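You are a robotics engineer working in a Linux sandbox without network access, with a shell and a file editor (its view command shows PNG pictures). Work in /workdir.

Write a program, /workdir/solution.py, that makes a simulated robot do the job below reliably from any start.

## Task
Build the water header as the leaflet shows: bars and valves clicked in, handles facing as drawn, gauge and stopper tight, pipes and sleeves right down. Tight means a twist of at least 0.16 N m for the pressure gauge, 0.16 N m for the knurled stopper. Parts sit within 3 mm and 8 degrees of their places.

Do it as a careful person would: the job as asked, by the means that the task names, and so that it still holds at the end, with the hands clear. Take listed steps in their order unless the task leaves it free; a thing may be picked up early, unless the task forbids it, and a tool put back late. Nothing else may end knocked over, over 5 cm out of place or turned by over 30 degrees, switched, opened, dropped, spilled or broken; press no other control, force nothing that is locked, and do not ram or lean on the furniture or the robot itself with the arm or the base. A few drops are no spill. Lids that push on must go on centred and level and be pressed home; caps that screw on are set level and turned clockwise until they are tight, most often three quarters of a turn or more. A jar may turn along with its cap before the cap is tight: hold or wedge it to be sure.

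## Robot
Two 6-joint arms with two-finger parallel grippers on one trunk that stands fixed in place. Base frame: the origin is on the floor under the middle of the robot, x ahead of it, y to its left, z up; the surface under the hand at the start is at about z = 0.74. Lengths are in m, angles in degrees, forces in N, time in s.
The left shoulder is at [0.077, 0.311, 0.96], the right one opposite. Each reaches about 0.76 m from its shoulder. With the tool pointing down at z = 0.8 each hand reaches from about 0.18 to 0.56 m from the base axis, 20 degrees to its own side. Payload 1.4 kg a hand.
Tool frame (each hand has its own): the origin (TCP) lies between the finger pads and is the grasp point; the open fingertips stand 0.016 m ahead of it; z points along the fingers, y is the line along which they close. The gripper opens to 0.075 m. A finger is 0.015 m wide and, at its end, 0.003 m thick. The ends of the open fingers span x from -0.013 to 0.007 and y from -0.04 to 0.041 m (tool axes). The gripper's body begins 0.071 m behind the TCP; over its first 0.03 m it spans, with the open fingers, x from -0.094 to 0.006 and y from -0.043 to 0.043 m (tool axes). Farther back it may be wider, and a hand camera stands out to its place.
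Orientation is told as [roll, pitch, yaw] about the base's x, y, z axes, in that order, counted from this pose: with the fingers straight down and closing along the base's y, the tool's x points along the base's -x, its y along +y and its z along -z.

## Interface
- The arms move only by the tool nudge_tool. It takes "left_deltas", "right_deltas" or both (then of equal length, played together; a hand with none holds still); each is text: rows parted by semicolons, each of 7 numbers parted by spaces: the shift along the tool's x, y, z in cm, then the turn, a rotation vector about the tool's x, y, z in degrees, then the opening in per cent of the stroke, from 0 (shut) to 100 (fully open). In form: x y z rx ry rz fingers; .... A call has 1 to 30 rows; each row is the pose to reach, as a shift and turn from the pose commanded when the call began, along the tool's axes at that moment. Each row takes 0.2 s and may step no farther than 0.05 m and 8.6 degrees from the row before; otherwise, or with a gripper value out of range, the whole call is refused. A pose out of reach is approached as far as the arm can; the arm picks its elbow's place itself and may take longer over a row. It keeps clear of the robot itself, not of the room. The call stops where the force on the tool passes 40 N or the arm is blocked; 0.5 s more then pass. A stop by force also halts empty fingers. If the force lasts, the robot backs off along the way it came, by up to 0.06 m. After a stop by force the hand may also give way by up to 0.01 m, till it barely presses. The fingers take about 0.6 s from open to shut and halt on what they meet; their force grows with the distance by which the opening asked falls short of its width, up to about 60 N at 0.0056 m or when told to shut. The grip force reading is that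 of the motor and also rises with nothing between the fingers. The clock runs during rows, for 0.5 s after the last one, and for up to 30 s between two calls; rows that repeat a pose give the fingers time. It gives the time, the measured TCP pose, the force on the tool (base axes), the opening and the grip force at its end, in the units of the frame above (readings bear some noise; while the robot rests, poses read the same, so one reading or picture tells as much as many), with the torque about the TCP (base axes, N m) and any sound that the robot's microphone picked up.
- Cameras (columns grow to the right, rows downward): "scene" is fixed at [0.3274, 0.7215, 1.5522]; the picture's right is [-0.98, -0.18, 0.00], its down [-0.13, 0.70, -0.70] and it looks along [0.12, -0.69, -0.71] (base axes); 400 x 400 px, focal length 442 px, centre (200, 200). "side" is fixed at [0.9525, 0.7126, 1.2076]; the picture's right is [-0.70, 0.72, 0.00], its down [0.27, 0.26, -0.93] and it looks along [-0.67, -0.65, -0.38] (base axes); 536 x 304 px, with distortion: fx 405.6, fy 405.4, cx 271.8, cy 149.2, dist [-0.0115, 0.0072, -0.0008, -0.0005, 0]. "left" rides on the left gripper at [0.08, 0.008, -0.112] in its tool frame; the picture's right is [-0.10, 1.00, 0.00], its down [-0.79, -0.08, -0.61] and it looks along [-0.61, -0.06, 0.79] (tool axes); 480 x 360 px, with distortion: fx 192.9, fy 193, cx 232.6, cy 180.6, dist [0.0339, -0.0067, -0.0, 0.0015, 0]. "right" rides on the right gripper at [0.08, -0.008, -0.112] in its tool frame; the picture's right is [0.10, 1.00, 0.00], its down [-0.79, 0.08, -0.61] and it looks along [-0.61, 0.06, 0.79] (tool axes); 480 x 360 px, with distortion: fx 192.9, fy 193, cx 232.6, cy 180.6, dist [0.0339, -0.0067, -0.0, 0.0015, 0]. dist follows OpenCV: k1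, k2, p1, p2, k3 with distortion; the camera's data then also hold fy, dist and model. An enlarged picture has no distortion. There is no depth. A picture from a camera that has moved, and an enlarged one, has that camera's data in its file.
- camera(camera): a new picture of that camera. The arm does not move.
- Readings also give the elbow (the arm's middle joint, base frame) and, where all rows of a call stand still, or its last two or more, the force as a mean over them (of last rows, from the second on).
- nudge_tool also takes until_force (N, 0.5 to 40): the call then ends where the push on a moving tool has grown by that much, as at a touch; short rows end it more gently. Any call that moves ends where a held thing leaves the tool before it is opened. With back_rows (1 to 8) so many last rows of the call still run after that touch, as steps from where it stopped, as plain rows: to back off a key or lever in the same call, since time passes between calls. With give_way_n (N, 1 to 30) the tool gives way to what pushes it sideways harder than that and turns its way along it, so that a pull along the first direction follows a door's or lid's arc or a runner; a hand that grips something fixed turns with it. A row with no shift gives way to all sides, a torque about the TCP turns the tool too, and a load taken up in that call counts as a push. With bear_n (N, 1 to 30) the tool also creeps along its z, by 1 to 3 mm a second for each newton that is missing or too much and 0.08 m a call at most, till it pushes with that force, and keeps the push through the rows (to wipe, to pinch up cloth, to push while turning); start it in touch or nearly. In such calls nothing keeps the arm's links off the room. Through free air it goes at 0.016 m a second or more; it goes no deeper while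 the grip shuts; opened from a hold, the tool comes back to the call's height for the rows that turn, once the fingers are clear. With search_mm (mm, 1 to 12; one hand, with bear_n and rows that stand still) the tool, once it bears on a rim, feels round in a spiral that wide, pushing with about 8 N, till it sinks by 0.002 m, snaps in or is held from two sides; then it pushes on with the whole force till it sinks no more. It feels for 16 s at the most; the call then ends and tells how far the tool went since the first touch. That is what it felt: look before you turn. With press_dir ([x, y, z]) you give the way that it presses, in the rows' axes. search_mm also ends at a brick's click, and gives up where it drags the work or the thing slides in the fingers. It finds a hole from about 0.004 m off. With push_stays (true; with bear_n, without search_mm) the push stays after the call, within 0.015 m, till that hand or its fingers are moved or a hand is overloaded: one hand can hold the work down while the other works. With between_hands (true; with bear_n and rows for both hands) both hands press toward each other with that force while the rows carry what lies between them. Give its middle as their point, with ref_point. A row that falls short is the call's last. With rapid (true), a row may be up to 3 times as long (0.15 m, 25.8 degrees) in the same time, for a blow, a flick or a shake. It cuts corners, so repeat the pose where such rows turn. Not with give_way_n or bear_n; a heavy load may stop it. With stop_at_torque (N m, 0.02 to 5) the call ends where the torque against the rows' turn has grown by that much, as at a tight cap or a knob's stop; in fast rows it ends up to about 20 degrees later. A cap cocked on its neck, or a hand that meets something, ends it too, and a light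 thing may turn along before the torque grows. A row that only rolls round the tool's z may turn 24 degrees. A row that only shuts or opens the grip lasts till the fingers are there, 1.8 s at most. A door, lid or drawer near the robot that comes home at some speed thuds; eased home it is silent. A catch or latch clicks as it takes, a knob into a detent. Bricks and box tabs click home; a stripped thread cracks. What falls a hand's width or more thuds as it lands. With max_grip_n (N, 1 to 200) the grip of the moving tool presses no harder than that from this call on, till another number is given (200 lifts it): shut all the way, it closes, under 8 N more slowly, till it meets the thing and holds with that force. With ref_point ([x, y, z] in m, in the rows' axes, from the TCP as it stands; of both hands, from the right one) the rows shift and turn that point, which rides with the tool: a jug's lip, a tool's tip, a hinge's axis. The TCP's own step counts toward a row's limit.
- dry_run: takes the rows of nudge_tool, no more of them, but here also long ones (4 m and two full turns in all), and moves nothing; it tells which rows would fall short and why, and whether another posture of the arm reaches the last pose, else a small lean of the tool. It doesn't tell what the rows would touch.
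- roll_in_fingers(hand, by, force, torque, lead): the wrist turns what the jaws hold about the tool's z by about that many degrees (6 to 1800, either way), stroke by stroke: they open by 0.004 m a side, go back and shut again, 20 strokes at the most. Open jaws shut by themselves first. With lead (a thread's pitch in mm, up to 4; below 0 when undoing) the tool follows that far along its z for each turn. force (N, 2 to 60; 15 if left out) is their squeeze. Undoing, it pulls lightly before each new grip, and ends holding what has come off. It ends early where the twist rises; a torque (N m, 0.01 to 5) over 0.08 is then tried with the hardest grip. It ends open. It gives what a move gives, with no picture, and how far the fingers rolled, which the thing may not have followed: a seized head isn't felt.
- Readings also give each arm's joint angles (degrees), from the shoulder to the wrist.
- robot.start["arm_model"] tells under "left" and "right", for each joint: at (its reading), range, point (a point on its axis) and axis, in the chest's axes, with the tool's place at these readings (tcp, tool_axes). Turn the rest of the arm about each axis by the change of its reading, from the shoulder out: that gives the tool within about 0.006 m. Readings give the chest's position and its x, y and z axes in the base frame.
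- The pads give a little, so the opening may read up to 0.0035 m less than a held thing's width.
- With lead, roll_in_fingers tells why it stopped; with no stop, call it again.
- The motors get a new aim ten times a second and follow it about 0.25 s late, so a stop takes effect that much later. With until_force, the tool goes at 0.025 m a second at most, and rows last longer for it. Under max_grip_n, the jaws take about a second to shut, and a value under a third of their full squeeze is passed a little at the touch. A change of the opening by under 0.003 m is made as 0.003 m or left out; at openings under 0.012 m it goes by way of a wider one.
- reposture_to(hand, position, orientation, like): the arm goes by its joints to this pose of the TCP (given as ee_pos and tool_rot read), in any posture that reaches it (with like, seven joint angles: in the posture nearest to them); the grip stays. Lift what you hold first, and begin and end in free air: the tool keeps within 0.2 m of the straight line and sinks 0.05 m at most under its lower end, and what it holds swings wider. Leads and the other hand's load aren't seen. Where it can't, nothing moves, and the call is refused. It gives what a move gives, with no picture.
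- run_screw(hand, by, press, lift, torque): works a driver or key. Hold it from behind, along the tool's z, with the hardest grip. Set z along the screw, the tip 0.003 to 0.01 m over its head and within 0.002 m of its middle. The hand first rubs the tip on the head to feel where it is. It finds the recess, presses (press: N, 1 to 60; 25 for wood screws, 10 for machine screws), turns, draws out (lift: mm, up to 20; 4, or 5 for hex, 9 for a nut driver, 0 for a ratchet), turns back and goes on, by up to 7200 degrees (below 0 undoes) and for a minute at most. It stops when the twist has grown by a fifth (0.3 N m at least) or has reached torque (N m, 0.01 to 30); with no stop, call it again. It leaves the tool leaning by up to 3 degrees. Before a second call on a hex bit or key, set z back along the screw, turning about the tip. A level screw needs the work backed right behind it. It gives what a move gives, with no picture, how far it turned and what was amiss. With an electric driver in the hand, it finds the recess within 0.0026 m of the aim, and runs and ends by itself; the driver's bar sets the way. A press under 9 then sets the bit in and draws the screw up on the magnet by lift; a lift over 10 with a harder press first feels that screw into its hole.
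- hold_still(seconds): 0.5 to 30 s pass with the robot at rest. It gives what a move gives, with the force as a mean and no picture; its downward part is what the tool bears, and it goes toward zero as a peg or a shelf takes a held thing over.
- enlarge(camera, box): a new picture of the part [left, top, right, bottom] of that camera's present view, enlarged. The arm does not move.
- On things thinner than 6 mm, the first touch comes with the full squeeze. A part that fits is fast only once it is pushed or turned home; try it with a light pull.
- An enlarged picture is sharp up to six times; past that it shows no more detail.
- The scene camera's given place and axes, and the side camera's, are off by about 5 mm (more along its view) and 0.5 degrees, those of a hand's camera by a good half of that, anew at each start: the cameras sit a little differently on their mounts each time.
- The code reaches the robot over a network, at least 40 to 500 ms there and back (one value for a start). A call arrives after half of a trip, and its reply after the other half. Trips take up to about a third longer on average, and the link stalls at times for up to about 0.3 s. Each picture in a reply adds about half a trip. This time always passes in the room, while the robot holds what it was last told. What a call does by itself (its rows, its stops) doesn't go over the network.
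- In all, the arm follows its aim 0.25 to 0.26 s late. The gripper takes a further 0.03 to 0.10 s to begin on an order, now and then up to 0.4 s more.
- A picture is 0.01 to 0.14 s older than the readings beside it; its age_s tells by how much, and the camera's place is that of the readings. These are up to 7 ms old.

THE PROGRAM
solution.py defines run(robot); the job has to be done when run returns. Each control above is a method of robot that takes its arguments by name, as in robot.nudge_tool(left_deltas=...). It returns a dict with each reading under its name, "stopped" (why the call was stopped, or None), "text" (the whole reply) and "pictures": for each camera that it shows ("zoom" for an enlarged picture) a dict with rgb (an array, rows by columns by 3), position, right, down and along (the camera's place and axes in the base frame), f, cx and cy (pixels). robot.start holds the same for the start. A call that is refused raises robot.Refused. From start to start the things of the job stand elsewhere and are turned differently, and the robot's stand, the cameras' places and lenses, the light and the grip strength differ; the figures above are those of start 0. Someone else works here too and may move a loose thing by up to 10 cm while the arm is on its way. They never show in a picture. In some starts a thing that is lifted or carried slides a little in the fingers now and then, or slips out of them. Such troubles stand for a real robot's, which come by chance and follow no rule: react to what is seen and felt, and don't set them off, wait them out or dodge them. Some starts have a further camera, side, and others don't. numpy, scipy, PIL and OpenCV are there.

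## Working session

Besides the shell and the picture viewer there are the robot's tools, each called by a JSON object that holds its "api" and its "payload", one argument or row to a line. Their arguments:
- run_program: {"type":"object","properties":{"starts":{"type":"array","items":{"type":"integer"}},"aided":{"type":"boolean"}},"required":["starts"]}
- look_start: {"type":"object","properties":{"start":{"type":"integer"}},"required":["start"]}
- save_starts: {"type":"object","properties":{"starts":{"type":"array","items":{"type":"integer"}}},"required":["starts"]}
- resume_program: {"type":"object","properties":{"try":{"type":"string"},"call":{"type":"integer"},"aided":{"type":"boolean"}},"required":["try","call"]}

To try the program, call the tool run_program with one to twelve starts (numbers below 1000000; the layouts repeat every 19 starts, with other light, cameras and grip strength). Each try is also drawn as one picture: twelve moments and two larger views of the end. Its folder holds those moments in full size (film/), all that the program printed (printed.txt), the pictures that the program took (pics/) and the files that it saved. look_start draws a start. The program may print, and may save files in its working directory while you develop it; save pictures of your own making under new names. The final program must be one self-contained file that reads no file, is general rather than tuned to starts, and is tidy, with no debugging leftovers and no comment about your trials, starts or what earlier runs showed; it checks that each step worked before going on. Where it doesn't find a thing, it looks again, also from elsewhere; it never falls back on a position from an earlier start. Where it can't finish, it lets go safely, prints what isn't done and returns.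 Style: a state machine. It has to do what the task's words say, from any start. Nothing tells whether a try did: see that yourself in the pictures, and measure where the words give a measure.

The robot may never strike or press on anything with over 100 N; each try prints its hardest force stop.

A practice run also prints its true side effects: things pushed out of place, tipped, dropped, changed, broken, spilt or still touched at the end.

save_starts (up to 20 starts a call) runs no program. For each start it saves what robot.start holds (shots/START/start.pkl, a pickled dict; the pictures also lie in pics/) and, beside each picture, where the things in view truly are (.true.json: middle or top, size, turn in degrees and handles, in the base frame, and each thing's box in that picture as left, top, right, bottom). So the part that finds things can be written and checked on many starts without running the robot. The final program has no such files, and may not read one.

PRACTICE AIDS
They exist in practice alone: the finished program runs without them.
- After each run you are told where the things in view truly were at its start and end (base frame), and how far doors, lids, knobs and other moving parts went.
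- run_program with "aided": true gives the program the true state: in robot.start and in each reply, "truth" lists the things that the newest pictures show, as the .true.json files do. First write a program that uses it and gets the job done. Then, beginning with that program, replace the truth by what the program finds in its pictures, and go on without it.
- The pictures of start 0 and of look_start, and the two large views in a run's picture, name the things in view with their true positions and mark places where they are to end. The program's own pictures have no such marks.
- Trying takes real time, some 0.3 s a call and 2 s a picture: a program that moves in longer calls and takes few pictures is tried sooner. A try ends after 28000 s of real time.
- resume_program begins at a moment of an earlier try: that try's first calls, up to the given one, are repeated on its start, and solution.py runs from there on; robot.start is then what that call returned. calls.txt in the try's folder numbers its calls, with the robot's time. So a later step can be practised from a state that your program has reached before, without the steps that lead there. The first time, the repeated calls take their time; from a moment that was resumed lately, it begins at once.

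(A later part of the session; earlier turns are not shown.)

```bash
cd /workdir; cat src/45_cell.py src/50_chart.py
```

```text
# ---------------------------------------------------------------- moving and looking

class Setback(Exception):
    """A step went wrong in a way that a new attempt may mend."""


class Cell:
    """The robot's two arms, and what is known of the things round them."""

    def __init__(self, robot):
        self.robot = robot
        self.arms = [Arm(hand, robot.start) for hand in HANDS]
        self.bench = Body("bench", BENCH_TOP, pose(BENCH_Z * Z))
        self.things = [self.bench, Body("trunk", TRUNK, pose())]
        self.stopped, self.text, self.clicks = None, "", 0

    def other(self, arm):
        return self.arms[arm is self.arms[0]]

    def obstacles(self, arm, without=(), with_other=True):
        bodies = [b for b in self.things if b is not arm.held and b not in without]
        return Scene(bodies + (self.other(arm).bodies if with_other else []))

    # ---- moving

    def call(self, control, **arguments):
        reply = getattr(self.robot, control)(**arguments)
        for arm in self.arms:
            arm.read(reply)
        self.stopped, self.text = reply["stopped"], reply["text"]
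        heard = " ".join(line for line in self.text.splitlines() if line.startswith("heard"))
        self.clicks += heard.count("snap") - heard.count("pop")

    def command(self, arm, poses, **options):
        """Plays commanded poses. After a stop the arms' aims aren't known."""
        if arm.astray:
            self.regain_aim(arm)
        poses = arm.paced(poses)
        for start in range(0, len(poses), 30):
            part = poses[start:start + 30]
            self.call("nudge_tool", **{arm.hand + "_deltas": arm.rows(part)}, **options)
            arm.sent = part[-1]
            if self.stopped or "out of reach" in self.text:
                self.stopped = self.stopped or "out of reach"
                for each in self.arms:
                    each.sent, each.astray = each.reading, True
                return

    def strive(self, arm, aims, **options):
        """Plays aims for the joints."""
        self.command(arm, tool_frame(arm.hand, np.clip(aims, LOWEST - 2 * DEG * np.eye(6)[2], HIGHEST)), **options)

    def follow(self, arm, path, free=True, **options):
        """Moves along a path of joint readings; free tells that nothing is touched at its end."""
        aims, start = arm.aims(path), arm.q
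        self.strive(arm, np.vstack([aims, aims[-1]]), **options)
        if free and not self.stopped:
            arm.learn_lag(aims[-1], start if len(path) < 4 else path[-4])

    def glide(self, arm, *frames, step=12 * MM, **options):
        """Moves the true hand in straight lines through frames."""
        path, last = [], arm.frame
        for frame in frames:
            gap = difference(frame, last)
            count = int(max(norm(gap[:3]), 0.2 * norm(gap[3:])) / step) + 1
            path.extend(blend(last, frame, np.arange(1, count + 1) / count))
            last = frame
        self.follow(arm, arm.model.joints(np.array(path)), **options)

    def tap(self, arm, step):
        """Moves sticking joints by small steps: a short pulse breaks each one loose."""
        def pulse(angles):
            return TAP_GAIN * (np.maximum(angles, 0) / DEG) ** 0.75 * DEG

        way, start, rest = np.sign(step), arm.q, arm.rest()
        cells = (step > 0).astype(int), np.arange(6)
        peak = rest + way * (arm.sticking[cells] + pulse(abs(step)))
        rows = [peak, rest + step]
        if step[0]:
            peak[0] = rest[0] + step[0] + way[0] * arm.sticking[cells][0]
            rows[1:1] = [np.r_[peak[0], rows[1][1:]]] * 2
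        self.strive(arm, np.array(rows))
        gone = way * (arm.q - start)
        lack = 0.4 * (pulse(abs(step)) - pulse(gone)) + 0.05 * DEG * (gone < 0.3 * abs(step))
        arm.sticking[cells] += abs(way) * np.clip(lack, -0.25 * DEG, 0.25 * DEG)
        arm.sticking = np.clip(arm.sticking, 0.4 * STICKING, 1.5 * STICKING + 0.5 * DEG)
        slip = (arm.q - start) * (1 - abs(way)) * [0, 1, 1, 1, 0.5, 0.5]
        arm.lag -= np.clip(slip, -0.3 * DEG, 0.3 * DEG) * (abs(slip) > 0.15 * DEG)
        arm.lag = np.clip(arm.lag, np.outer([-1.8, 0.2], DRAG), np.outer([-0.2, 1.8], DRAG))

    def steer(self, arm, spot, target, weights, tolerance, sinking=False, taps=4):
        """Taps until a frame that rides on the tool is at a target, or will land on it; tells if it was so already."""
        slants = tolerance / weights[3:]
        for done in range(taps):
            error, slope, drop = arm.miss(spot, target, sinking)
            error[3:] -= np.clip(error[3:], -slants, slants)
            if sinking and not 0.45 * DEG < drop < 2.7 * DEG:
                self.swing(arm, drop - 1.2 * DEG)
            elif norm(error * weights) > tolerance * (0.8 if done else 1):
                self.tap(arm, arm.correction(error * weights, slope * weights, (0, 3, 4, 5) + (() if sinking else (1,))))
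            else:
                return not done
        return False

    def swing(self, arm, angle):
        """Lowers or raises the hand by the shoulder alone, which leaves the other joints stuck where they are."""
        step = np.sign(angle) * np.eye(6)[1]
        if abs(angle) < 1.6 * DEG:
            self.tap(arm, abs(angle) * step)
        else:
            aim = arm.rest() + step * max(abs(angle) + DRAG[1], arm.sticking[int(angle > 0), 1] + 0.9 * DEG)
            self.strive(arm, np.array([aim, aim]))

    def shove(self, arm, frame, force, runway=None):
        """Aims the joints so far beyond a frame of the hand that its load is pushed down with a force for a moment.

        A little force aside is added where the soft wrist would else be bent too far.
        Along a runway, on which the load could slide, the aim stays a little behind.
        """
        q = arm.model.joints(frame)
        levers = arm.levers(q, inverse(arm.grasp)[:3, 3])
        forces = np.vstack([share * circle(24) - Z for share in np.arange(0, 0.45, 0.05)])
        strains = force * forces @ levers.T / STIFFNESS
        if runway is not None:
            along = levers @ runway
            strains -= np.outer(strains @ along + 2 * MM, along / STIFFNESS / (along ** 2 / STIFFNESS).sum())
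        strain = strains[(np.maximum(abs(strains[:, 3:]).max(1), 7 * DEG) + DEG * norm(forces[:, :2])).argmin()]
        rest = q + arm.lag.mean(0)
        peak = rest + strain + DRAG * np.clip(strain / (2 * DEG), -1, 1)
        self.strive(arm, np.array([(rest + peak) / 2, peak, peak, peak, rest]))

    def relax(self, arm):
        self.strive(arm, np.array([arm.rest()] * 2))

    def grip(self, arm, opening, force=200):
        arm.opening = opening
        self.command(arm, [arm.sent], max_grip_n=force)

    def regain_aim(self, arm):
        """Gives the arm an absolute aim where it stands."""
        aim, arm.astray = arm.reading, False
        euler = Rotation.from_matrix(aim[:3, :3] @ DOWN).as_euler("xyz", degrees=True)
        with suppress(self.robot.Refused):
            self.call("reposture_to", hand=arm.hand, position=aim[:3, 3].tolist(), orientation=euler.tolist(),
                      like=arm.angles.tolist())
            arm.sent = aim

    def travel(self, arm, frame):
        """Moves the hand to a frame by a way that keeps clear of everything."""
        path = Router(arm, self.obstacles(arm)).route(arm.q, arm.model.joints(frame))
        if path is None:
            raise Setback("no free way for the %s arm" % arm.hand)
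        self.follow(arm, path)
        if self.stopped:
            raise Setback("the %s arm was stopped on its way" % arm.hand)

    def park(self, arm):
        side = np.sign(SHOULDER[arm.hand][1])
        frame = leaning(np.array([0.27, side * 0.44, 1.0]), side * 25 * DEG, 0.0)
        if norm(difference(frame, arm.frame)[:3]) > 0.04:
            self.travel(arm, frame)

    def park_both(self):
        """Parks both arms; if the first is hemmed in, the second makes way."""
        with suppress(Setback):
            self.park(self.arms[0])
        for arm in reversed(self.arms):
            self.park(arm)

    # ---- looking

    def viewpoint(self, arm, point, through, eyes, span, ghosts=()):
        """A frame of the hand whose camera sees a point from another side than some eyes, through nothing but some bodies."""
        count, scene, others = 4000, self.obstacles(arm), Scene(self.other(arm).bodies + list(ghosts))
        frames = leaning(0 * Z, RNG.uniform(-np.pi, np.pi, count), RNG.uniform(0, 88, count) * DEG)
        frames = frames @ pose(axes=turn(np.outer(RNG.normal(size=count) * 35 * DEG, Z)))
        rays = unit(np.c_[RNG.uniform(-0.35, -0.15, count), RNG.uniform(-0.3, 0.3, count), np.ones(count)])
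        rays, ranges = (frames[:, :3, :3] @ rays[..., None])[..., 0], RNG.uniform(*span, count)
        frames = shifted(frames, point - rays * ranges[:, None] - carry(frames, arm.camera[:3, 3]))
        q = arm.model.joints(frames)
        costs = ranges / 0.15 + 0.3 * abs(q[:, 4:]).sum(1) + 5 * np.clip(rays[:, 2] + 0.38, 0, 1)
        for eye in eyes:
            costs += 3 / len(eyes) * (1 - abs(np.cross(rays, unit((point - eye) * [1, 1, 0]))[:, 2]))
        order = np.argsort(costs)
        order = order[slack(q[order]) > 8 * DEG][:400]
        order = order[clearances(arm, frames[order], STROKE, others, margin=0.03) > 0.029]
        screens = self.obstacles(arm, through)
        for i in order[clearances(arm, frames[order], STROKE, scene) > 0.025]:
            eye = point - rays[i] * ranges[i]
            depths = screens.cast(eye, unit(point + 6 * MM * np.vstack([np.eye(3), -np.eye(3)]) - eye))[0]
            if (depths > ranges[i] - 0.02).sum() > 4:
                return frames[i]
        return None

    def snap(self, arm, box=None):
        if box is None:
            picture = self.robot.camera(camera=arm.hand)["pictures"][arm.hand]
        else:
            picture = self.robot.enlarge(camera=arm.hand, box=box)["pictures"]["zoom"]
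        view = View(picture, arm.palm)
        if box is None:
            arm.lens = view
        view.arm, view.width, view.q = arm, arm.width, arm.q
        self.recall(view)
        bodies = arm.bodies[:3] + ([arm.held] if arm.held else []) + self.other(arm).bodies
        view.hidden = view.mask([points for body in bodies for points in body.corners()], int(view.f / 45))
        return view

    @staticmethod
    def recall(view):
        """Thinks of an arm as standing where it stood for a view."""
        arm = view.arm
        arm.width = view.width
        arm.take(view.q)
        view.frame = arm.frame @ arm.camera
        view.adapt(arm.tint)

    def fit(self, views, searches=1, wanted=None, looseness=0.3):
        """Fits the hands and the things to views, and keeps what is learnt."""
        before = [(arm.palm.middle, arm.frame) for arm in self.arms]
        for arm in self.arms:
            arm.model.loosen(looseness)
            arm.palm.cov = arm.model.doubt(arm.q)
        for view in views:
            view.frame = view.arm.frame @ view.arm.camera
        bodies = self.things + [body for arm in self.arms for body in arm.bodies]
        fit = Fit(views, bodies, self.things if wanted is None else wanted).run(searches).commit()
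        for arm, (middle, frame) in zip(self.arms, before):
            if arm.palm in fit.slots:
                if arm.held:
                    arm.hold(arm.held)
                arm.model.learn(arm.q, np.r_[arm.palm.middle - middle, difference(arm.frame, frame)[3:]], arm.palm.cov)
                arm.arrange(arm.model.frame(arm.q))
        return fit

    def zoom(self, arm, points):
        """An enlarged picture of some points, or a plain one if they aren't in view."""
        lens = copy(arm.lens)
        lens.frame = arm.frame @ arm.camera
        return self.snap(arm, lens.box_round(points))

    def look(self, arm, searches=1):
        view = self.snap(arm)
        self.fit([view], searches)
        return view

    @staticmethod
    def fit_mount(hand, views):
        """Fits the camera's place on a hand to views of its fingers; gives how well they suit, and that place."""
        mount, supports = Body("camera", CAMERA_BOX, CAMERA[hand] @ pose(-CAMERA_BOX.middle), doubt(4, 5, 0.25, 0.25)), []
        for i, view in enumerate(2 * views):
            fingers = [Body("finger", FINGERS[side], pose(side * view.width / 2 * Y)) for side in (-1, 1)]
            view.mount, view.frame = mount, mount.frame @ pose(CAMERA_BOX.middle)
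            Fit([view], fingers + [Body("palm", PALM, pose())]).run(0 if i else 3).commit()
            mount.cov = mount.cov * 1.5
            supports += [finger.support for finger in fingers]
        return np.mean(supports), view.frame

    def calibrate_camera(self, arm, views):
        """Finds where the camera sits on the hand, from views of the fingers at two openings."""
        fits = [self.fit_mount(arm.hand, order) for order in 2 * (views, views[::-1])]
        support, arm.camera = max(fits, key=lambda fit: fit[0])
        if support < 0.4:
            raise Setback("the %s camera doesn't show the fingers" % arm.hand)


# ---------------------------------------------------------------- charting the bench


class Chart(Cell):
    """Finds the things on the bench in the views of a survey."""

    def __init__(self, robot):
        super().__init__(robot)
        self.board, self.views = None, []

    def learn_tint(self, arm, views):
        """Takes the colour of the bare strip of bench before the robot."""
        strip = np.c_[RNG.uniform([0.22, -0.45], [0.36, 0.5], (900, 2)), np.full(900, BENCH_Z)]
        colours = []
        for view in views:
            pixels = view.project(strip)[0]
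            columns, rows = pixels[view.shows(pixels)].astype(int).T
            colours.append(view.rgb[rows, columns])
        arm.tint = np.median(colour_features(np.vstack(colours)), 0)
        for view in views:
            view.adapt(arm.tint)

    @contextmanager
    def recalling(self, views):
        """Thinks of the arms, for a while, as standing where they stood for some views."""
        now = [(arm, arm.q, arm.width) for arm in self.arms]
        for view in views:
            self.recall(view)
        yield
        for arm, q, arm.width in now:
            arm.take(q)

    def review(self, views, searches=1):
        for view in views:
            with self.recalling([view]):
                self.fit([view], searches)

    def trial(self, views, frame):
        """Fits a board and both hands to views; gives the board and what the arms would learn, but keeps nothing."""
        board, models = Body("board", BOARD, frame, doubt(20, 0.01, 0.01, 4)), [arm.model for arm in self.arms]
        self.things.append(board)
        for arm in self.arms:
            arm.model = copy(arm.model)
        with self.recalling(views):
            self.fit(views, 4)
        self.things.pop()
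        learnt = [arm.model for arm in self.arms]
        for arm, arm.model in zip(self.arms, models):
            arm.take(arm.q)
        return board, learnt

    def find_board(self, views):
        """Finds the board with one view of each arm; it then anchors everything else."""
        region = np.array([[0.35, -0.2], [0.7, 0.2]])
        frames = [frame for view in 2 * views for frame in Finder([view]).hunt_flat(BOARD, region)[:3]]
        boards = [self.trial(views, frame)[0] for frame in frames]
        if not any(board.support > 0.5 for board in boards):
            raise Setback("the board isn't in sight")
        board, learnt = self.trial(views, max(boards, key=lambda board: board.support ** 3 * board.seen).frame)
        for arm, arm.model in zip(self.arms, learnt):
            arm.take(arm.q)
        self.board, board.cov = board, None
        self.things += [board, Body("rack", RACK, board.frame)]

    def best(self, finder, name, shape, frames, cov, ground=None):
        """Fits a shape to the edges from each of some frames; gives the body that suits edges and colours best."""
        bodies = [Body(name, shape, frame, cov) for frame in frames]
        for body in bodies:
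            views = sorted(finder.views, key=lambda view: -view.sight(body))[:6]
            Fit(views, self.things + [body], [body]).run(2).commit()
            self.rate(body, finder, ground)
        return max(bodies, key=lambda body: body.merit, default=None)

    def rate(self, body, finder, ground):
        """Quality tells how well a body suits the pictures; merit also counts how much of them it accounts for."""
        if body.shape.flat:
            body.merit = body.quality = finder.score(body.frame[None], body.shape.swatches)[0][0] * body.support
        else:
            total, area = finder.cover(body, self.things)
            fault = ground.fault(body.shape, body.frame) if ground else 0
            body.quality = total / (area + 300) * body.support * max(1 - fault, 0)
            body.merit = body.quality * np.sqrt(area) * (1.15 if body.frame[2, 2] > 0.95 else 1)

    def finder(self, views):
        finder = Finder([view.still() for view in views])
        for body in self.things:
            if body.shape.crisp.any():
                finder.explain(body)
        return finder

    def region(self, low=(-9, -9), high=(9, 9)):
        """A part of the bench, given from the board's middle."""
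        return self.board.frame[:2, 3] + np.clip([low, high], *BENCH_SPAN)

    def front_places(self):
        """Points on the strip of bench before the board."""
        return np.array(list(product(self.board.frame[0, 3] - [0.245, 0.2, 0.155], np.arange(-0.24, 0.25, 0.08), [BENCH_Z])))

    def find_furniture(self, views):
        """Finds the leaflet and the trays, which are turned no more than a little."""
        for name, shape, region in (("leaflet", LEAFLET, self.region((0.08, -0.25), (9, 0.25))),
                                    ("tray", FULL_PIPE_TRAY, self.region((-0.22, 0.22), (0.15, 0.48))),
                                    ("tray", PARTS_TRAY, self.region((-0.22, -0.48), (0.15, -0.22)))):
            finder = self.finder(views)
            body = self.best(finder, name, shape, finder.hunt_flat(shape, region), doubt(8, 0.01, 0.01, 3))
            body.shape = PIPE_TRAY if shape is FULL_PIPE_TRAY else shape
            self.things.append(body)

    def missing(self, names=KINDS):
        """The names of the parts that haven't been found, one for each."""
        found = [body.name for body in self.things]
        return [name for name in names for _ in range(KINDS[name].count - found.count(name))]

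    def candidates(self, finder, ground, name, region):
        """The best body of a kind at each likely place, until there are enough good ones."""
        shape, bodies = KINDS[name].shape, []
        for _, seeds in zip(range(10), finder.places(shape, region)):
            bodies.append(self.best(finder, name, shape, finder.hunt(shape, ground, seeds), doubt(2, 2, 5, 5), ground))
            good = [body for body in bodies if body.quality > 0.27]
            if len(good) and len(finder.distinct(shape, np.array([b.frame for b in good]), 9)) >= len(self.missing([name])):
                break
        return bodies

    @staticmethod
    def settle(body, ground):
        """Stands a nearly upright part right up, and lifts a small one out of the ground."""
        shape = body.shape
        if shape.reversible and body.frame[2, 2] < 0:
            body.frame = body.frame @ KINDS[body.name].twins[-1]
        if body.frame[2, 2] > np.cos((14 if shape.reversible else 6) * DEG) and shape.size < 0.05:
            body.frame = turned(body.frame, turn_vector(turn_onto(body.frame[:3, 2], Z)), body.middle)
            body.cov = doubt(1, 0.7, 0.5, 2)
        gap = ground.gaps(shape, body.frame[None], ground.low)[0][0]
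        if -5 * MM < gap < (3 * MM if shape.reversible else 0):
            body.frame = shifted(body.frame, -gap * Z)

    def find_parts(self, views, region):
        """Finds the parts that are missing: the big before the small, and the plain cases first."""
        finder, ground, names, pool = self.finder(views), Ground(self.things), list(KINDS), []
        for group, least in ((names[:2], 0.2), (names[2:4], 0.2), (names[4:], 0.17), (names, 0.13), (names, 0.09)):
            for name in dict.fromkeys(self.missing(group)):
                pool += self.candidates(finder, ground, name, region)
            while True:
                open_ones = [body for body in pool if body.quality > least and body.name in self.missing(group)]
                if not open_ones:
                    break
                chosen = max(open_ones, key=lambda body: body.merit)
                self.settle(chosen, ground)
                self.things.append(chosen)
                finder.explain(chosen)
                pool.remove(chosen)
                for body in pool:
                    if norm(body.middle - chosen.middle) < body.shape.size + chosen.shape.size:
                        self.rate(body, finder, ground)
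```

```bash
cd /workdir; cat src/60_skills.py
```

```text
# ---------------------------------------------------------------- handling parts

class Hands(Chart):
    """Takes parts, sets them down, and fits them into their seats."""

    HOVER = 11 * MM
    TIGHT = 0.22

    def track(self, arms, part, points, spreads, carriers=()):
        """Finds a part anew in enlarged pictures; it is sought farther afield if it or what it sits on doesn't show well."""
        views, frame, holders = [self.zoom(arm, points) for arm in arms], part.frame, [a for a in arms if a.held is part]
        for scale, searches in ((1, 1), (3, 2)):
            part.loosen(*np.multiply(spreads, scale))
            for carrier in carriers:
                carrier.loosen(*np.multiply((0.1, 0.02, 0.1, 0.02), scale ** 2))
            self.fit(views, searches, looseness=0.3 * scale)
            if min(body.support for body in (part, *carriers)) > 0.48:
                break
        if part.support < 0.3:
            part.frame = frame
            for arm in holders:
                arm.hold(part)
            raise Setback("the %s doesn't show where it should" % part.name)

    def post(self, arm, point, through, eyes=(), span=(0.17, 0.36), ghosts=()):
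        """Has a hand's camera look at a point, from another side than some eyes."""
        frame = self.viewpoint(arm, point, through, eyes, span, ghosts)
        if frame is None:
            raise Setback("the %s hand finds no place to look from" % arm.hand)
        self.travel(arm, frame)
        return self.look(arm, 2)

    def inspect(self, part):
        """Looks at a doubtful part from close by, and finds anew what lies there."""
        arm, point, views, eyes = self.arms[int(part.middle[1] < 0)], part.middle, [], []
        self.park(self.other(arm))
        self.things.remove(part)
        self.things.append(Body("unknown", UNKNOWN, pose(point)))
        for _ in range(3):
            with suppress(Setback):
                views.append(self.post(arm, point, self.things[-1:], eyes, (0.15, 0.26)))
                views.append(self.zoom(arm, self.things[-1].surround(25 * MM)))
                eyes.append(arm.eye)
        self.things.pop()
        known = len(self.things)
        self.find_parts(views, point[:2] + [[-0.05], [0.05]])
        for body in self.things[known:]:
            body.inspected = True
        self.views += views

    # ---- taking and leaving

    def check_hold(self, move):
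        if move.arm.width < move.width - 6 * MM:
            move.arm.let_go()
            raise Setback("the %s has slipped from the hand" % move.part.name)

    def lane(self, move, frame):
        """The shift that takes the hand from a grip at a frame clear of the part, and the opening for it.

        Both are chosen to leave the fingers the most room; the upright way comes first, as the arm errs most in height.
        """
        scene, alone, options = Scene(self.things), Scene([move.part]), []
        for rank, way in enumerate(unit(np.array([Z, Z - frame[:3, 2], -frame[:3, 2]]))):
            shifts = np.outer(np.arange(15) * 5 * MM, way)
            frames = shifted(frame, shifts)
            reach = max(np.argmin(np.r_[slack(move.arm.model.joints(frames)) > 2 * DEG, False]) - 1, 3)
            clear = alone.distance(carry(frames, hand_probes(0)[:, :3])).min(1)
            last = min(reach, 7 + np.argmax(np.r_[clear[7:] > 10 * MM, True]))
            for opening in np.minimum(move.opening + np.array([0, 6, 13]) * MM, STROKE):
                probes = hand_probes(opening)
                gaps = (scene.distance(carry(frames[:last + 1], probes[:, :3]), 0.06) - probes[:, 3]).min(0)
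                cost = np.log(np.exp(-gaps / (2 * MM)).sum() + 1) + 0.2 * rank + 15 * opening
                options.append((cost + 2 * np.clip(1 - clear[last] / (10 * MM), 0, 1), shifts[last], opening))
        return min(options, key=lambda option: option[0])[1:]

    def approach(self, move):
        """Brings the open fingers round a part."""
        arm, part = move.arm, move.part
        part.put(move.start)
        shift, opening = self.lane(move, part.frame @ move.grip)
        self.grip(arm, opening)
        self.travel(arm, shifted(part.frame @ move.grip, shift))
        for body in self.things:
            if body.name == "tray":
                body.loosen(2, 0.01, 0.01, 0.7)
        lean = 0.7 if part.frame[2, 2] > 0.99 else 2
        part.loosen(3, 0.7, lean, 3)
        self.look(arm, 2)
        for _ in range(2):
            self.track([arm], part, part.surround(12 * MM), (1, 0.3, lean / 2, 1))
            if norm(difference(part.frame, move.start)[:3]) > 15 * MM:
                raise Setback("the %s has moved" % part.name)
            if self.close_in(move, shift):
                return
            self.glide(arm, shifted(arm.frame, shift))
        raise Setback("the fingers don't get round the %s" % part.name)

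    def close_in(self, move, shift):
        """Takes the open hand down its lane to the grip; tells whether it got there."""
        arm, part = move.arm, move.part
        goal = part.frame @ move.grip
        if norm(np.cross(difference(goal, arm.frame)[:3], unit(shift))) > 5 * MM:
            self.glide(arm, shifted(goal, shift), step=5 * MM)
        self.glide(arm, shifted(goal, 0.8 * shift), goal, step=7 * MM, free=False)
        self.track([arm], part, part.surround(12 * MM), (0.5, 0.2, 0.3, 0.5))
        self.steer(arm, pose(), part.frame @ move.grip, np.array([0.7, 0.7, 1, 0.01, 0.01, 0.01]), 1.2 * MM)
        return norm(difference(part.frame @ move.grip, arm.frame)[:3]) < 4.5 * MM

    def clasp(self, move, squeeze):
        """Shuts the fingers on a part, which centres it between the pads."""
        arm, part = move.arm, move.part
        self.grip(arm, 0, squeeze)
        self.command(arm, [arm.sent])
        if abs(arm.width + 1.5 * MM - move.width) > 3.5 * MM:
            self.release(move)
            raise Setback("the fingers didn't close on the %s as they should" % part.name)
        offset = difference(inverse(part.frame @ move.grip) @ arm.frame, pose())
        part.put(arm.frame @ inverse(move.grip @ twist_pose(offset * [1, 0, 1, 0, 1, 0])))
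        arm.hold(part)
        part.cov = doubt(0.7, 0.7, 1, 1)

    def lift(self, move):
        arm, part = move.arm, move.part
        arm.weight = KINDS[part.name].weight
        self.glide(arm, shifted(arm.frame, 14 * MM * Z), shifted(arm.frame, LIFT * Z), step=8 * MM)
        self.check_hold(move)
        self.track([arm], part, part.surround(12 * MM), (1, 1, 1.5, 1.5))

    def unclasp(self, arm, opening):
        arm.let_go()
        self.relax(arm)
        self.grip(arm, opening)

    def release(self, move):
        shift, opening = self.lane(move, move.arm.frame)
        self.unclasp(move.arm, opening)
        self.glide(move.arm, shifted(move.arm.frame, shift), step=9 * MM)

    def carry_to(self, move, frame):
        """Brings a held part to a frame, and sees how it lies in the fingers there."""
        arm, part = move.arm, move.part
        self.travel(arm, frame @ arm.grasp)
        self.check_hold(move)
        part.loosen(1, 1, 1.5, 1.5)
        self.look(arm)
        self.track([arm], part, part.surround(12 * MM), (0.7, 0.7, 1, 1))

    def lower(self, move, frame):
        """Lowers a held part onto the bench at a frame, and leaves it there."""
        arm = move.arm
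        self.glide(arm, shifted(frame, 8 * MM * Z) @ arm.grasp)
        arm.weight = 0
        self.glide(arm, shifted(frame, -5 * MM * Z) @ arm.grasp, step=4 * MM, free=False)
        self.release(move)

    def set_down(self, move):
        part = move.part
        self.carry_to(move, shifted(move.end, LIFT * Z))
        self.lower(move, move.end)
        part.put(shifted(move.stand, (part.frame - move.end)[:3, 3] * [1, 1, 0]))
        part.cov = doubt(4, 0.3, 0.5 if move.stand[2, 2] > 0.9 else 3, 4)
        self.look(move.arm, 2)
        self.track([move.arm], part, part.surround(20 * MM), (1, 0.1, 0.2, 1))
        part.inspected = True

    # ---- seats

    @staticmethod
    def scope(seat, part):
        """The points that a picture should hold while a part goes into its seat."""
        if part.shape.size > 0.05:
            return part.surround(10 * MM)
        return np.vstack([carry(seat.sunk(0), 0.025 * np.vstack([np.eye(3), -np.eye(3)])), part.middle])

    def post_watcher(self, move, seat, anew=False):
        """Has the free hand's camera look at a seat from the side; if anew, from another one than before."""
        arm, part = move.arm, move.part
        ghosts = arm.ghosts(seat.target(part, min(seat.fitting.depth, 0.02)) @ arm.grasp)
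        eyes = [arm.eye] + [self.other(arm).eye] * anew
        self.post(self.other(arm), seat.sunk(0)[:3, 3], (part, seat.carrier), eyes, ghosts=ghosts)
        self.watch(seat, part, (1, 1, 1, 1))

    def watch(self, seat, part, spreads=(0.3, 0.3, 0.3, 0.2)):
        if seat.fitting in (BARB, SLIDE):
            seat.carrier.rock(seat.pivot, 0.4 * spreads[2])
        self.track(self.arms, part, self.scope(seat, part), spreads, [seat.carrier])

    def hover(self, arm, seat):
        """Glides down to where the shoulder alone should take a held part into the mouth of its seat."""
        q = arm.model.joints(seat.target(arm.held, 0) @ arm.grasp)
        q[1] += self.HOVER / arm.levers(q, inverse(arm.grasp)[:3, 3])[1, 2]
        if seat.depth(arm.held) > -0.02:
            self.glide(arm, shifted(arm.frame, (seat.depth(arm.held) + 0.03) * Z), step=7 * MM)
        self.glide(arm, arm.model.frame(q), step=6 * MM)
        self.watch(seat, arm.held, (0.7, 0.7, 1, 0.5))

    def line_up(self, arm, seat):
        """Steers a held part until lowering the shoulder will take it into the mouth of its seat."""
        part, fitting = arm.held, seat.fitting
        for _ in range(7):
            if norm(arm.miss(inverse(arm.grasp), seat.target(part, 0), True)[0][:2]) > 7 * MM:
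                self.hover(arm, seat)
            if self.steer(arm, inverse(arm.grasp), seat.target(part, 0), np.r_[1, 1, 1, fitting.levers], fitting.play, True):
                return
            self.watch(seat, part)

    def sink(self, arm, seat):
        """Lowers a held part by the shoulder until it is in the mouth of its seat or on the rim."""
        for _ in range(3):
            self.swing(arm, max(arm.miss(inverse(arm.grasp), seat.target(arm.held, 8 * MM), True)[2], 1.7 * DEG))
            if seat.depth(arm.held) > -1.5 * MM:
                break
        self.watch(seat, arm.held, (0.5, 1, 1, 0.5))

    def enter(self, move, seat):
        """Takes a held part into the mouth of its seat."""
        arm, part, fitting = move.arm, move.part, seat.fitting
        seat.carrier.loosen(0.4, 0.3, 0.7, 0.2)
        self.carry_to(move, seat.sunk(-0.03) @ spun(seat.spin(move.end)))
        seat.tried = True
        for attempt in range(9):
            arm.weight = KINDS[part.name].weight
            if attempt % 3 == 0:
                self.post_watcher(move, seat, attempt > 0)
            if attempt % 3 == 0 or seat.depth(part) > 3 * MM:
                self.hover(arm, seat)
            self.line_up(arm, seat)
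            self.sink(arm, seat)
            if fitting.pushes and not seat.entered(part) and seat.aside(part) < fitting.play + 0.7 * MM:
                self.push(arm, seat, 8 * MM, fitting.pushes[min(attempt, 1)])
            if seat.entered(part):
                return
            self.check_hold(move)
        raise Setback("the %s doesn't go into its seat" % part.name)

    def push(self, arm, seat, depth, force):
        """Pushes a held part toward a depth in its seat; a bar is kept against the tall end of its clips."""
        arm.weight = 0
        self.shove(arm, seat.target(arm.held, depth) @ arm.grasp, force, seat.home[:3, 1] if seat.fitting is CLIP else None)
        self.watch(seat, arm.held, (0.7, 2, 1, 0.5))

    def press_home(self, move, seat):
        """Pushes harder and harder until a part is home, or the arm can do no more."""
        pushes = seat.fitting.pushes
        for force in pushes:
            self.push(move.arm, seat, seat.fitting.depth, force)
            seat.fast |= self.clicks > 0
            if self.stopped or (seat.fast and seat.filled and (self.clicks or force > pushes[0])):
                break
        for _ in range(4):
            if self.right_up(move.arm, seat):
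                break
            self.watch(seat, move.part, (0.7, 0.3, 1.5, 0.3))

    def right_up(self, arm, seat):
        """Steers the middle of a pipe over its valve's port; tells whether it was there already."""
        spot = inverse(arm.grasp) @ pose(seat.part.shape.middle)
        target = shifted(arm.frame @ spot, -seat.overhang)
        return self.steer(arm, spot, target, np.array([1, 1, 0.3, 0.005, 0.005, 0.005]), 1.1 * MM, taps=2)

    def slide_on(self, move, seat):
        """Takes a loose ring well onto its pipe, from where it slides down by itself."""
        arm, part = move.arm, move.part
        self.glide(arm, shifted(arm.frame, -max(15 * MM - seat.depth(part), 4 * MM) * Z), step=4 * MM, free=False)

    def sweep(self, move, seat):
        """The least and the most spin about a seat's axis that the hand can reach from where it is."""
        arm, angles = move.arm, np.arange(-20, 21) * 6 * DEG
        frames = turned(self.centred(move, seat), np.outer(angles, seat.home[:3, 2]), seat.home[:3, 3])
        room = clearances(arm, frames, move.opening, self.obstacles(arm, [move.part]), margin=SAG)
        free = slack(arm.model.joints(frames))
        blocked = np.nonzero((free < min(12 * DEG, free[20])) | (room < min(6 * MM, room[20] - MM)))[0]
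        ends = np.max(blocked[blocked < 20] + 1, initial=0), np.min(blocked[blocked > 20] - 1, initial=40)
        return angles[list(ends)] + self.hand_spin(move, seat, arm.frame)

    def centred(self, move, seat):
        """The frame in which the hand, at its present spin, rightly grips a part that is nearly down."""
        return seat.sunk(seat.fitting.depth - 1.5 * MM) @ spun(self.hand_spin(move, seat, move.arm.frame)) @ move.grip

    def circle_to(self, move, seat, spin, frame, force):
        """Takes the hand round a seat's axis to a spin, as if it began at a frame, and pushes down on the way."""
        arm = move.arm
        angle = spin - self.hand_spin(move, seat, frame)
        angles = np.linspace(0, angle, int(abs(angle) / (6.5 * DEG)) + 2)[1:]
        path = arm.model.joints(turned(frame, np.outer(angles, seat.home[:3, 2]), seat.home[:3, 3]))
        aims = arm.aims(path) + arm.strain(path, -force * Z, np.zeros(3))
        self.strive(arm, np.vstack([aims, aims[-1]]))
        if self.stopped:
            raise Setback("the hand was stopped while it turned the %s" % move.part.name)

    @staticmethod
    def hand_spin(move, seat, frame):
        """The spin of a hand's frame about a seat, counted near to the one at which the move ends."""
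        planned = seat.spin(move.end)
        return planned + wrap(seat.spin(frame @ inverse(move.grip)) - planned)

    def stroke(self, move, seat, start, end, squeeze):
        """Goes open to one spin, shuts with a force if there is one and turns to another; gives the twist felt there."""
        arm = move.arm
        self.circle_to(move, seat, start, self.centred(move, seat), 0)
        if squeeze:
            self.steer(arm, pose(), self.centred(move, seat), np.array([1, 1, 0.8, 0.01, 0.01, 0.01]), 2.8 * MM, taps=3)
            self.grip(arm, 0, squeeze)
            if arm.width < move.width - 6 * MM:
                raise Setback("the %s is no longer between the fingers" % move.part.name)
        self.circle_to(move, seat, end, self.centred(move, seat), 3 * bool(squeeze))
        twist = arm.torque[2]
        if squeeze:
            self.unclasp(arm, move.opening)
        return twist

    def screw_home(self, move, seat):
        """Turns a part in with a grip that slips once it is down, and then with harder ones until it is tight."""
        arm, part = move.arm, move.part
        self.park(self.other(arm))
        low, high = self.sweep(move, seat)
        if high - low < 25 * DEG:
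            raise Setback("there is no room to turn the %s" % part.name)
        gentle = squeeze = 0.38 / move.width
        self.grip(arm, 0, 1.5 * gentle)
        self.circle_to(move, seat, low, arm.frame, 3)
        self.unclasp(arm, move.opening)
        part.frame, near = seat.target(part, seat.fitting.depth - 1.5 * MM), min(low + 36 * DEG, high)
        free, tight = [self.stroke(move, seat, near, low, 0) + 0.035] * 2, 0
        for count in range(int(5.5 * 2 * np.pi / (high - low)) + 10):
            if count % 4 == 0:
                part.cov = doubt(0.3, 1.5, 0.5, 1)
                self.fit([self.zoom(arm, part.surround(35 * MM))])
            twist = self.stroke(move, seat, high if squeeze == gentle else near, low, squeeze)
            excess = twist - np.median(free)
            tight = tight + 1 if excess > self.TIGHT else 0
            if tight == 2:
                seat.fast = True
                return
            free += [twist] * bool(excess < 0.07)
            growth = np.interp(excess, (0.1, self.TIGHT, 0.3), (1.35, 1.1, 1))
            squeeze = gentle if excess < 0.07 else min(squeeze * growth, 2.6 * gentle)

    @staticmethod
    def allow_play(seat, angle):
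        """Allows for a lean of the valve under a seat, with all that it carries up to there."""
        if seat.fitting in (BARB, SLIDE):
            for each in seat.chain[1:]:
                each.part.rock(seat.pivot, angle)

    def examine(self, seat):
        """Finds how a part that has been let go sits, from new sides if need be; tells whether it is in its seat."""
        part, home = seat.part, seat.fitting.depth
        depths = [home] + [max(seat.depth(part), 0)] * bool(seat.depth(part) < home - 2 * MM)
        guesses = [seat.sunk(depth) @ spun(seat.spin(part.frame)) for depth in depths]
        points = carry(np.array(guesses), part.shape.hull).reshape(-1, 3)
        for attempt in range(4):
            if attempt:
                arm = self.arms[attempt % 2]
                self.post(arm, carry(guesses[0], part.shape.middle), (part, seat.carrier), [self.other(arm).eye])
            views, found = [self.zoom(arm, np.vstack([points + 12 * MM, points - 12 * MM])) for arm in self.arms], []
            for guess in guesses:
                part.frame, part.cov = guess, doubt(0.5, 1.5, 1.2, 3)
                self.allow_play(seat, 0.7)
                self.fit(views, 2)
                found.append((part.support * (part.seen > 0.06), part.frame, part.cov))
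            support, part.frame, part.cov = max(found, key=lambda finding: finding[0])
            if support > 0.45:
                return seat.entered(part)
        return False
```

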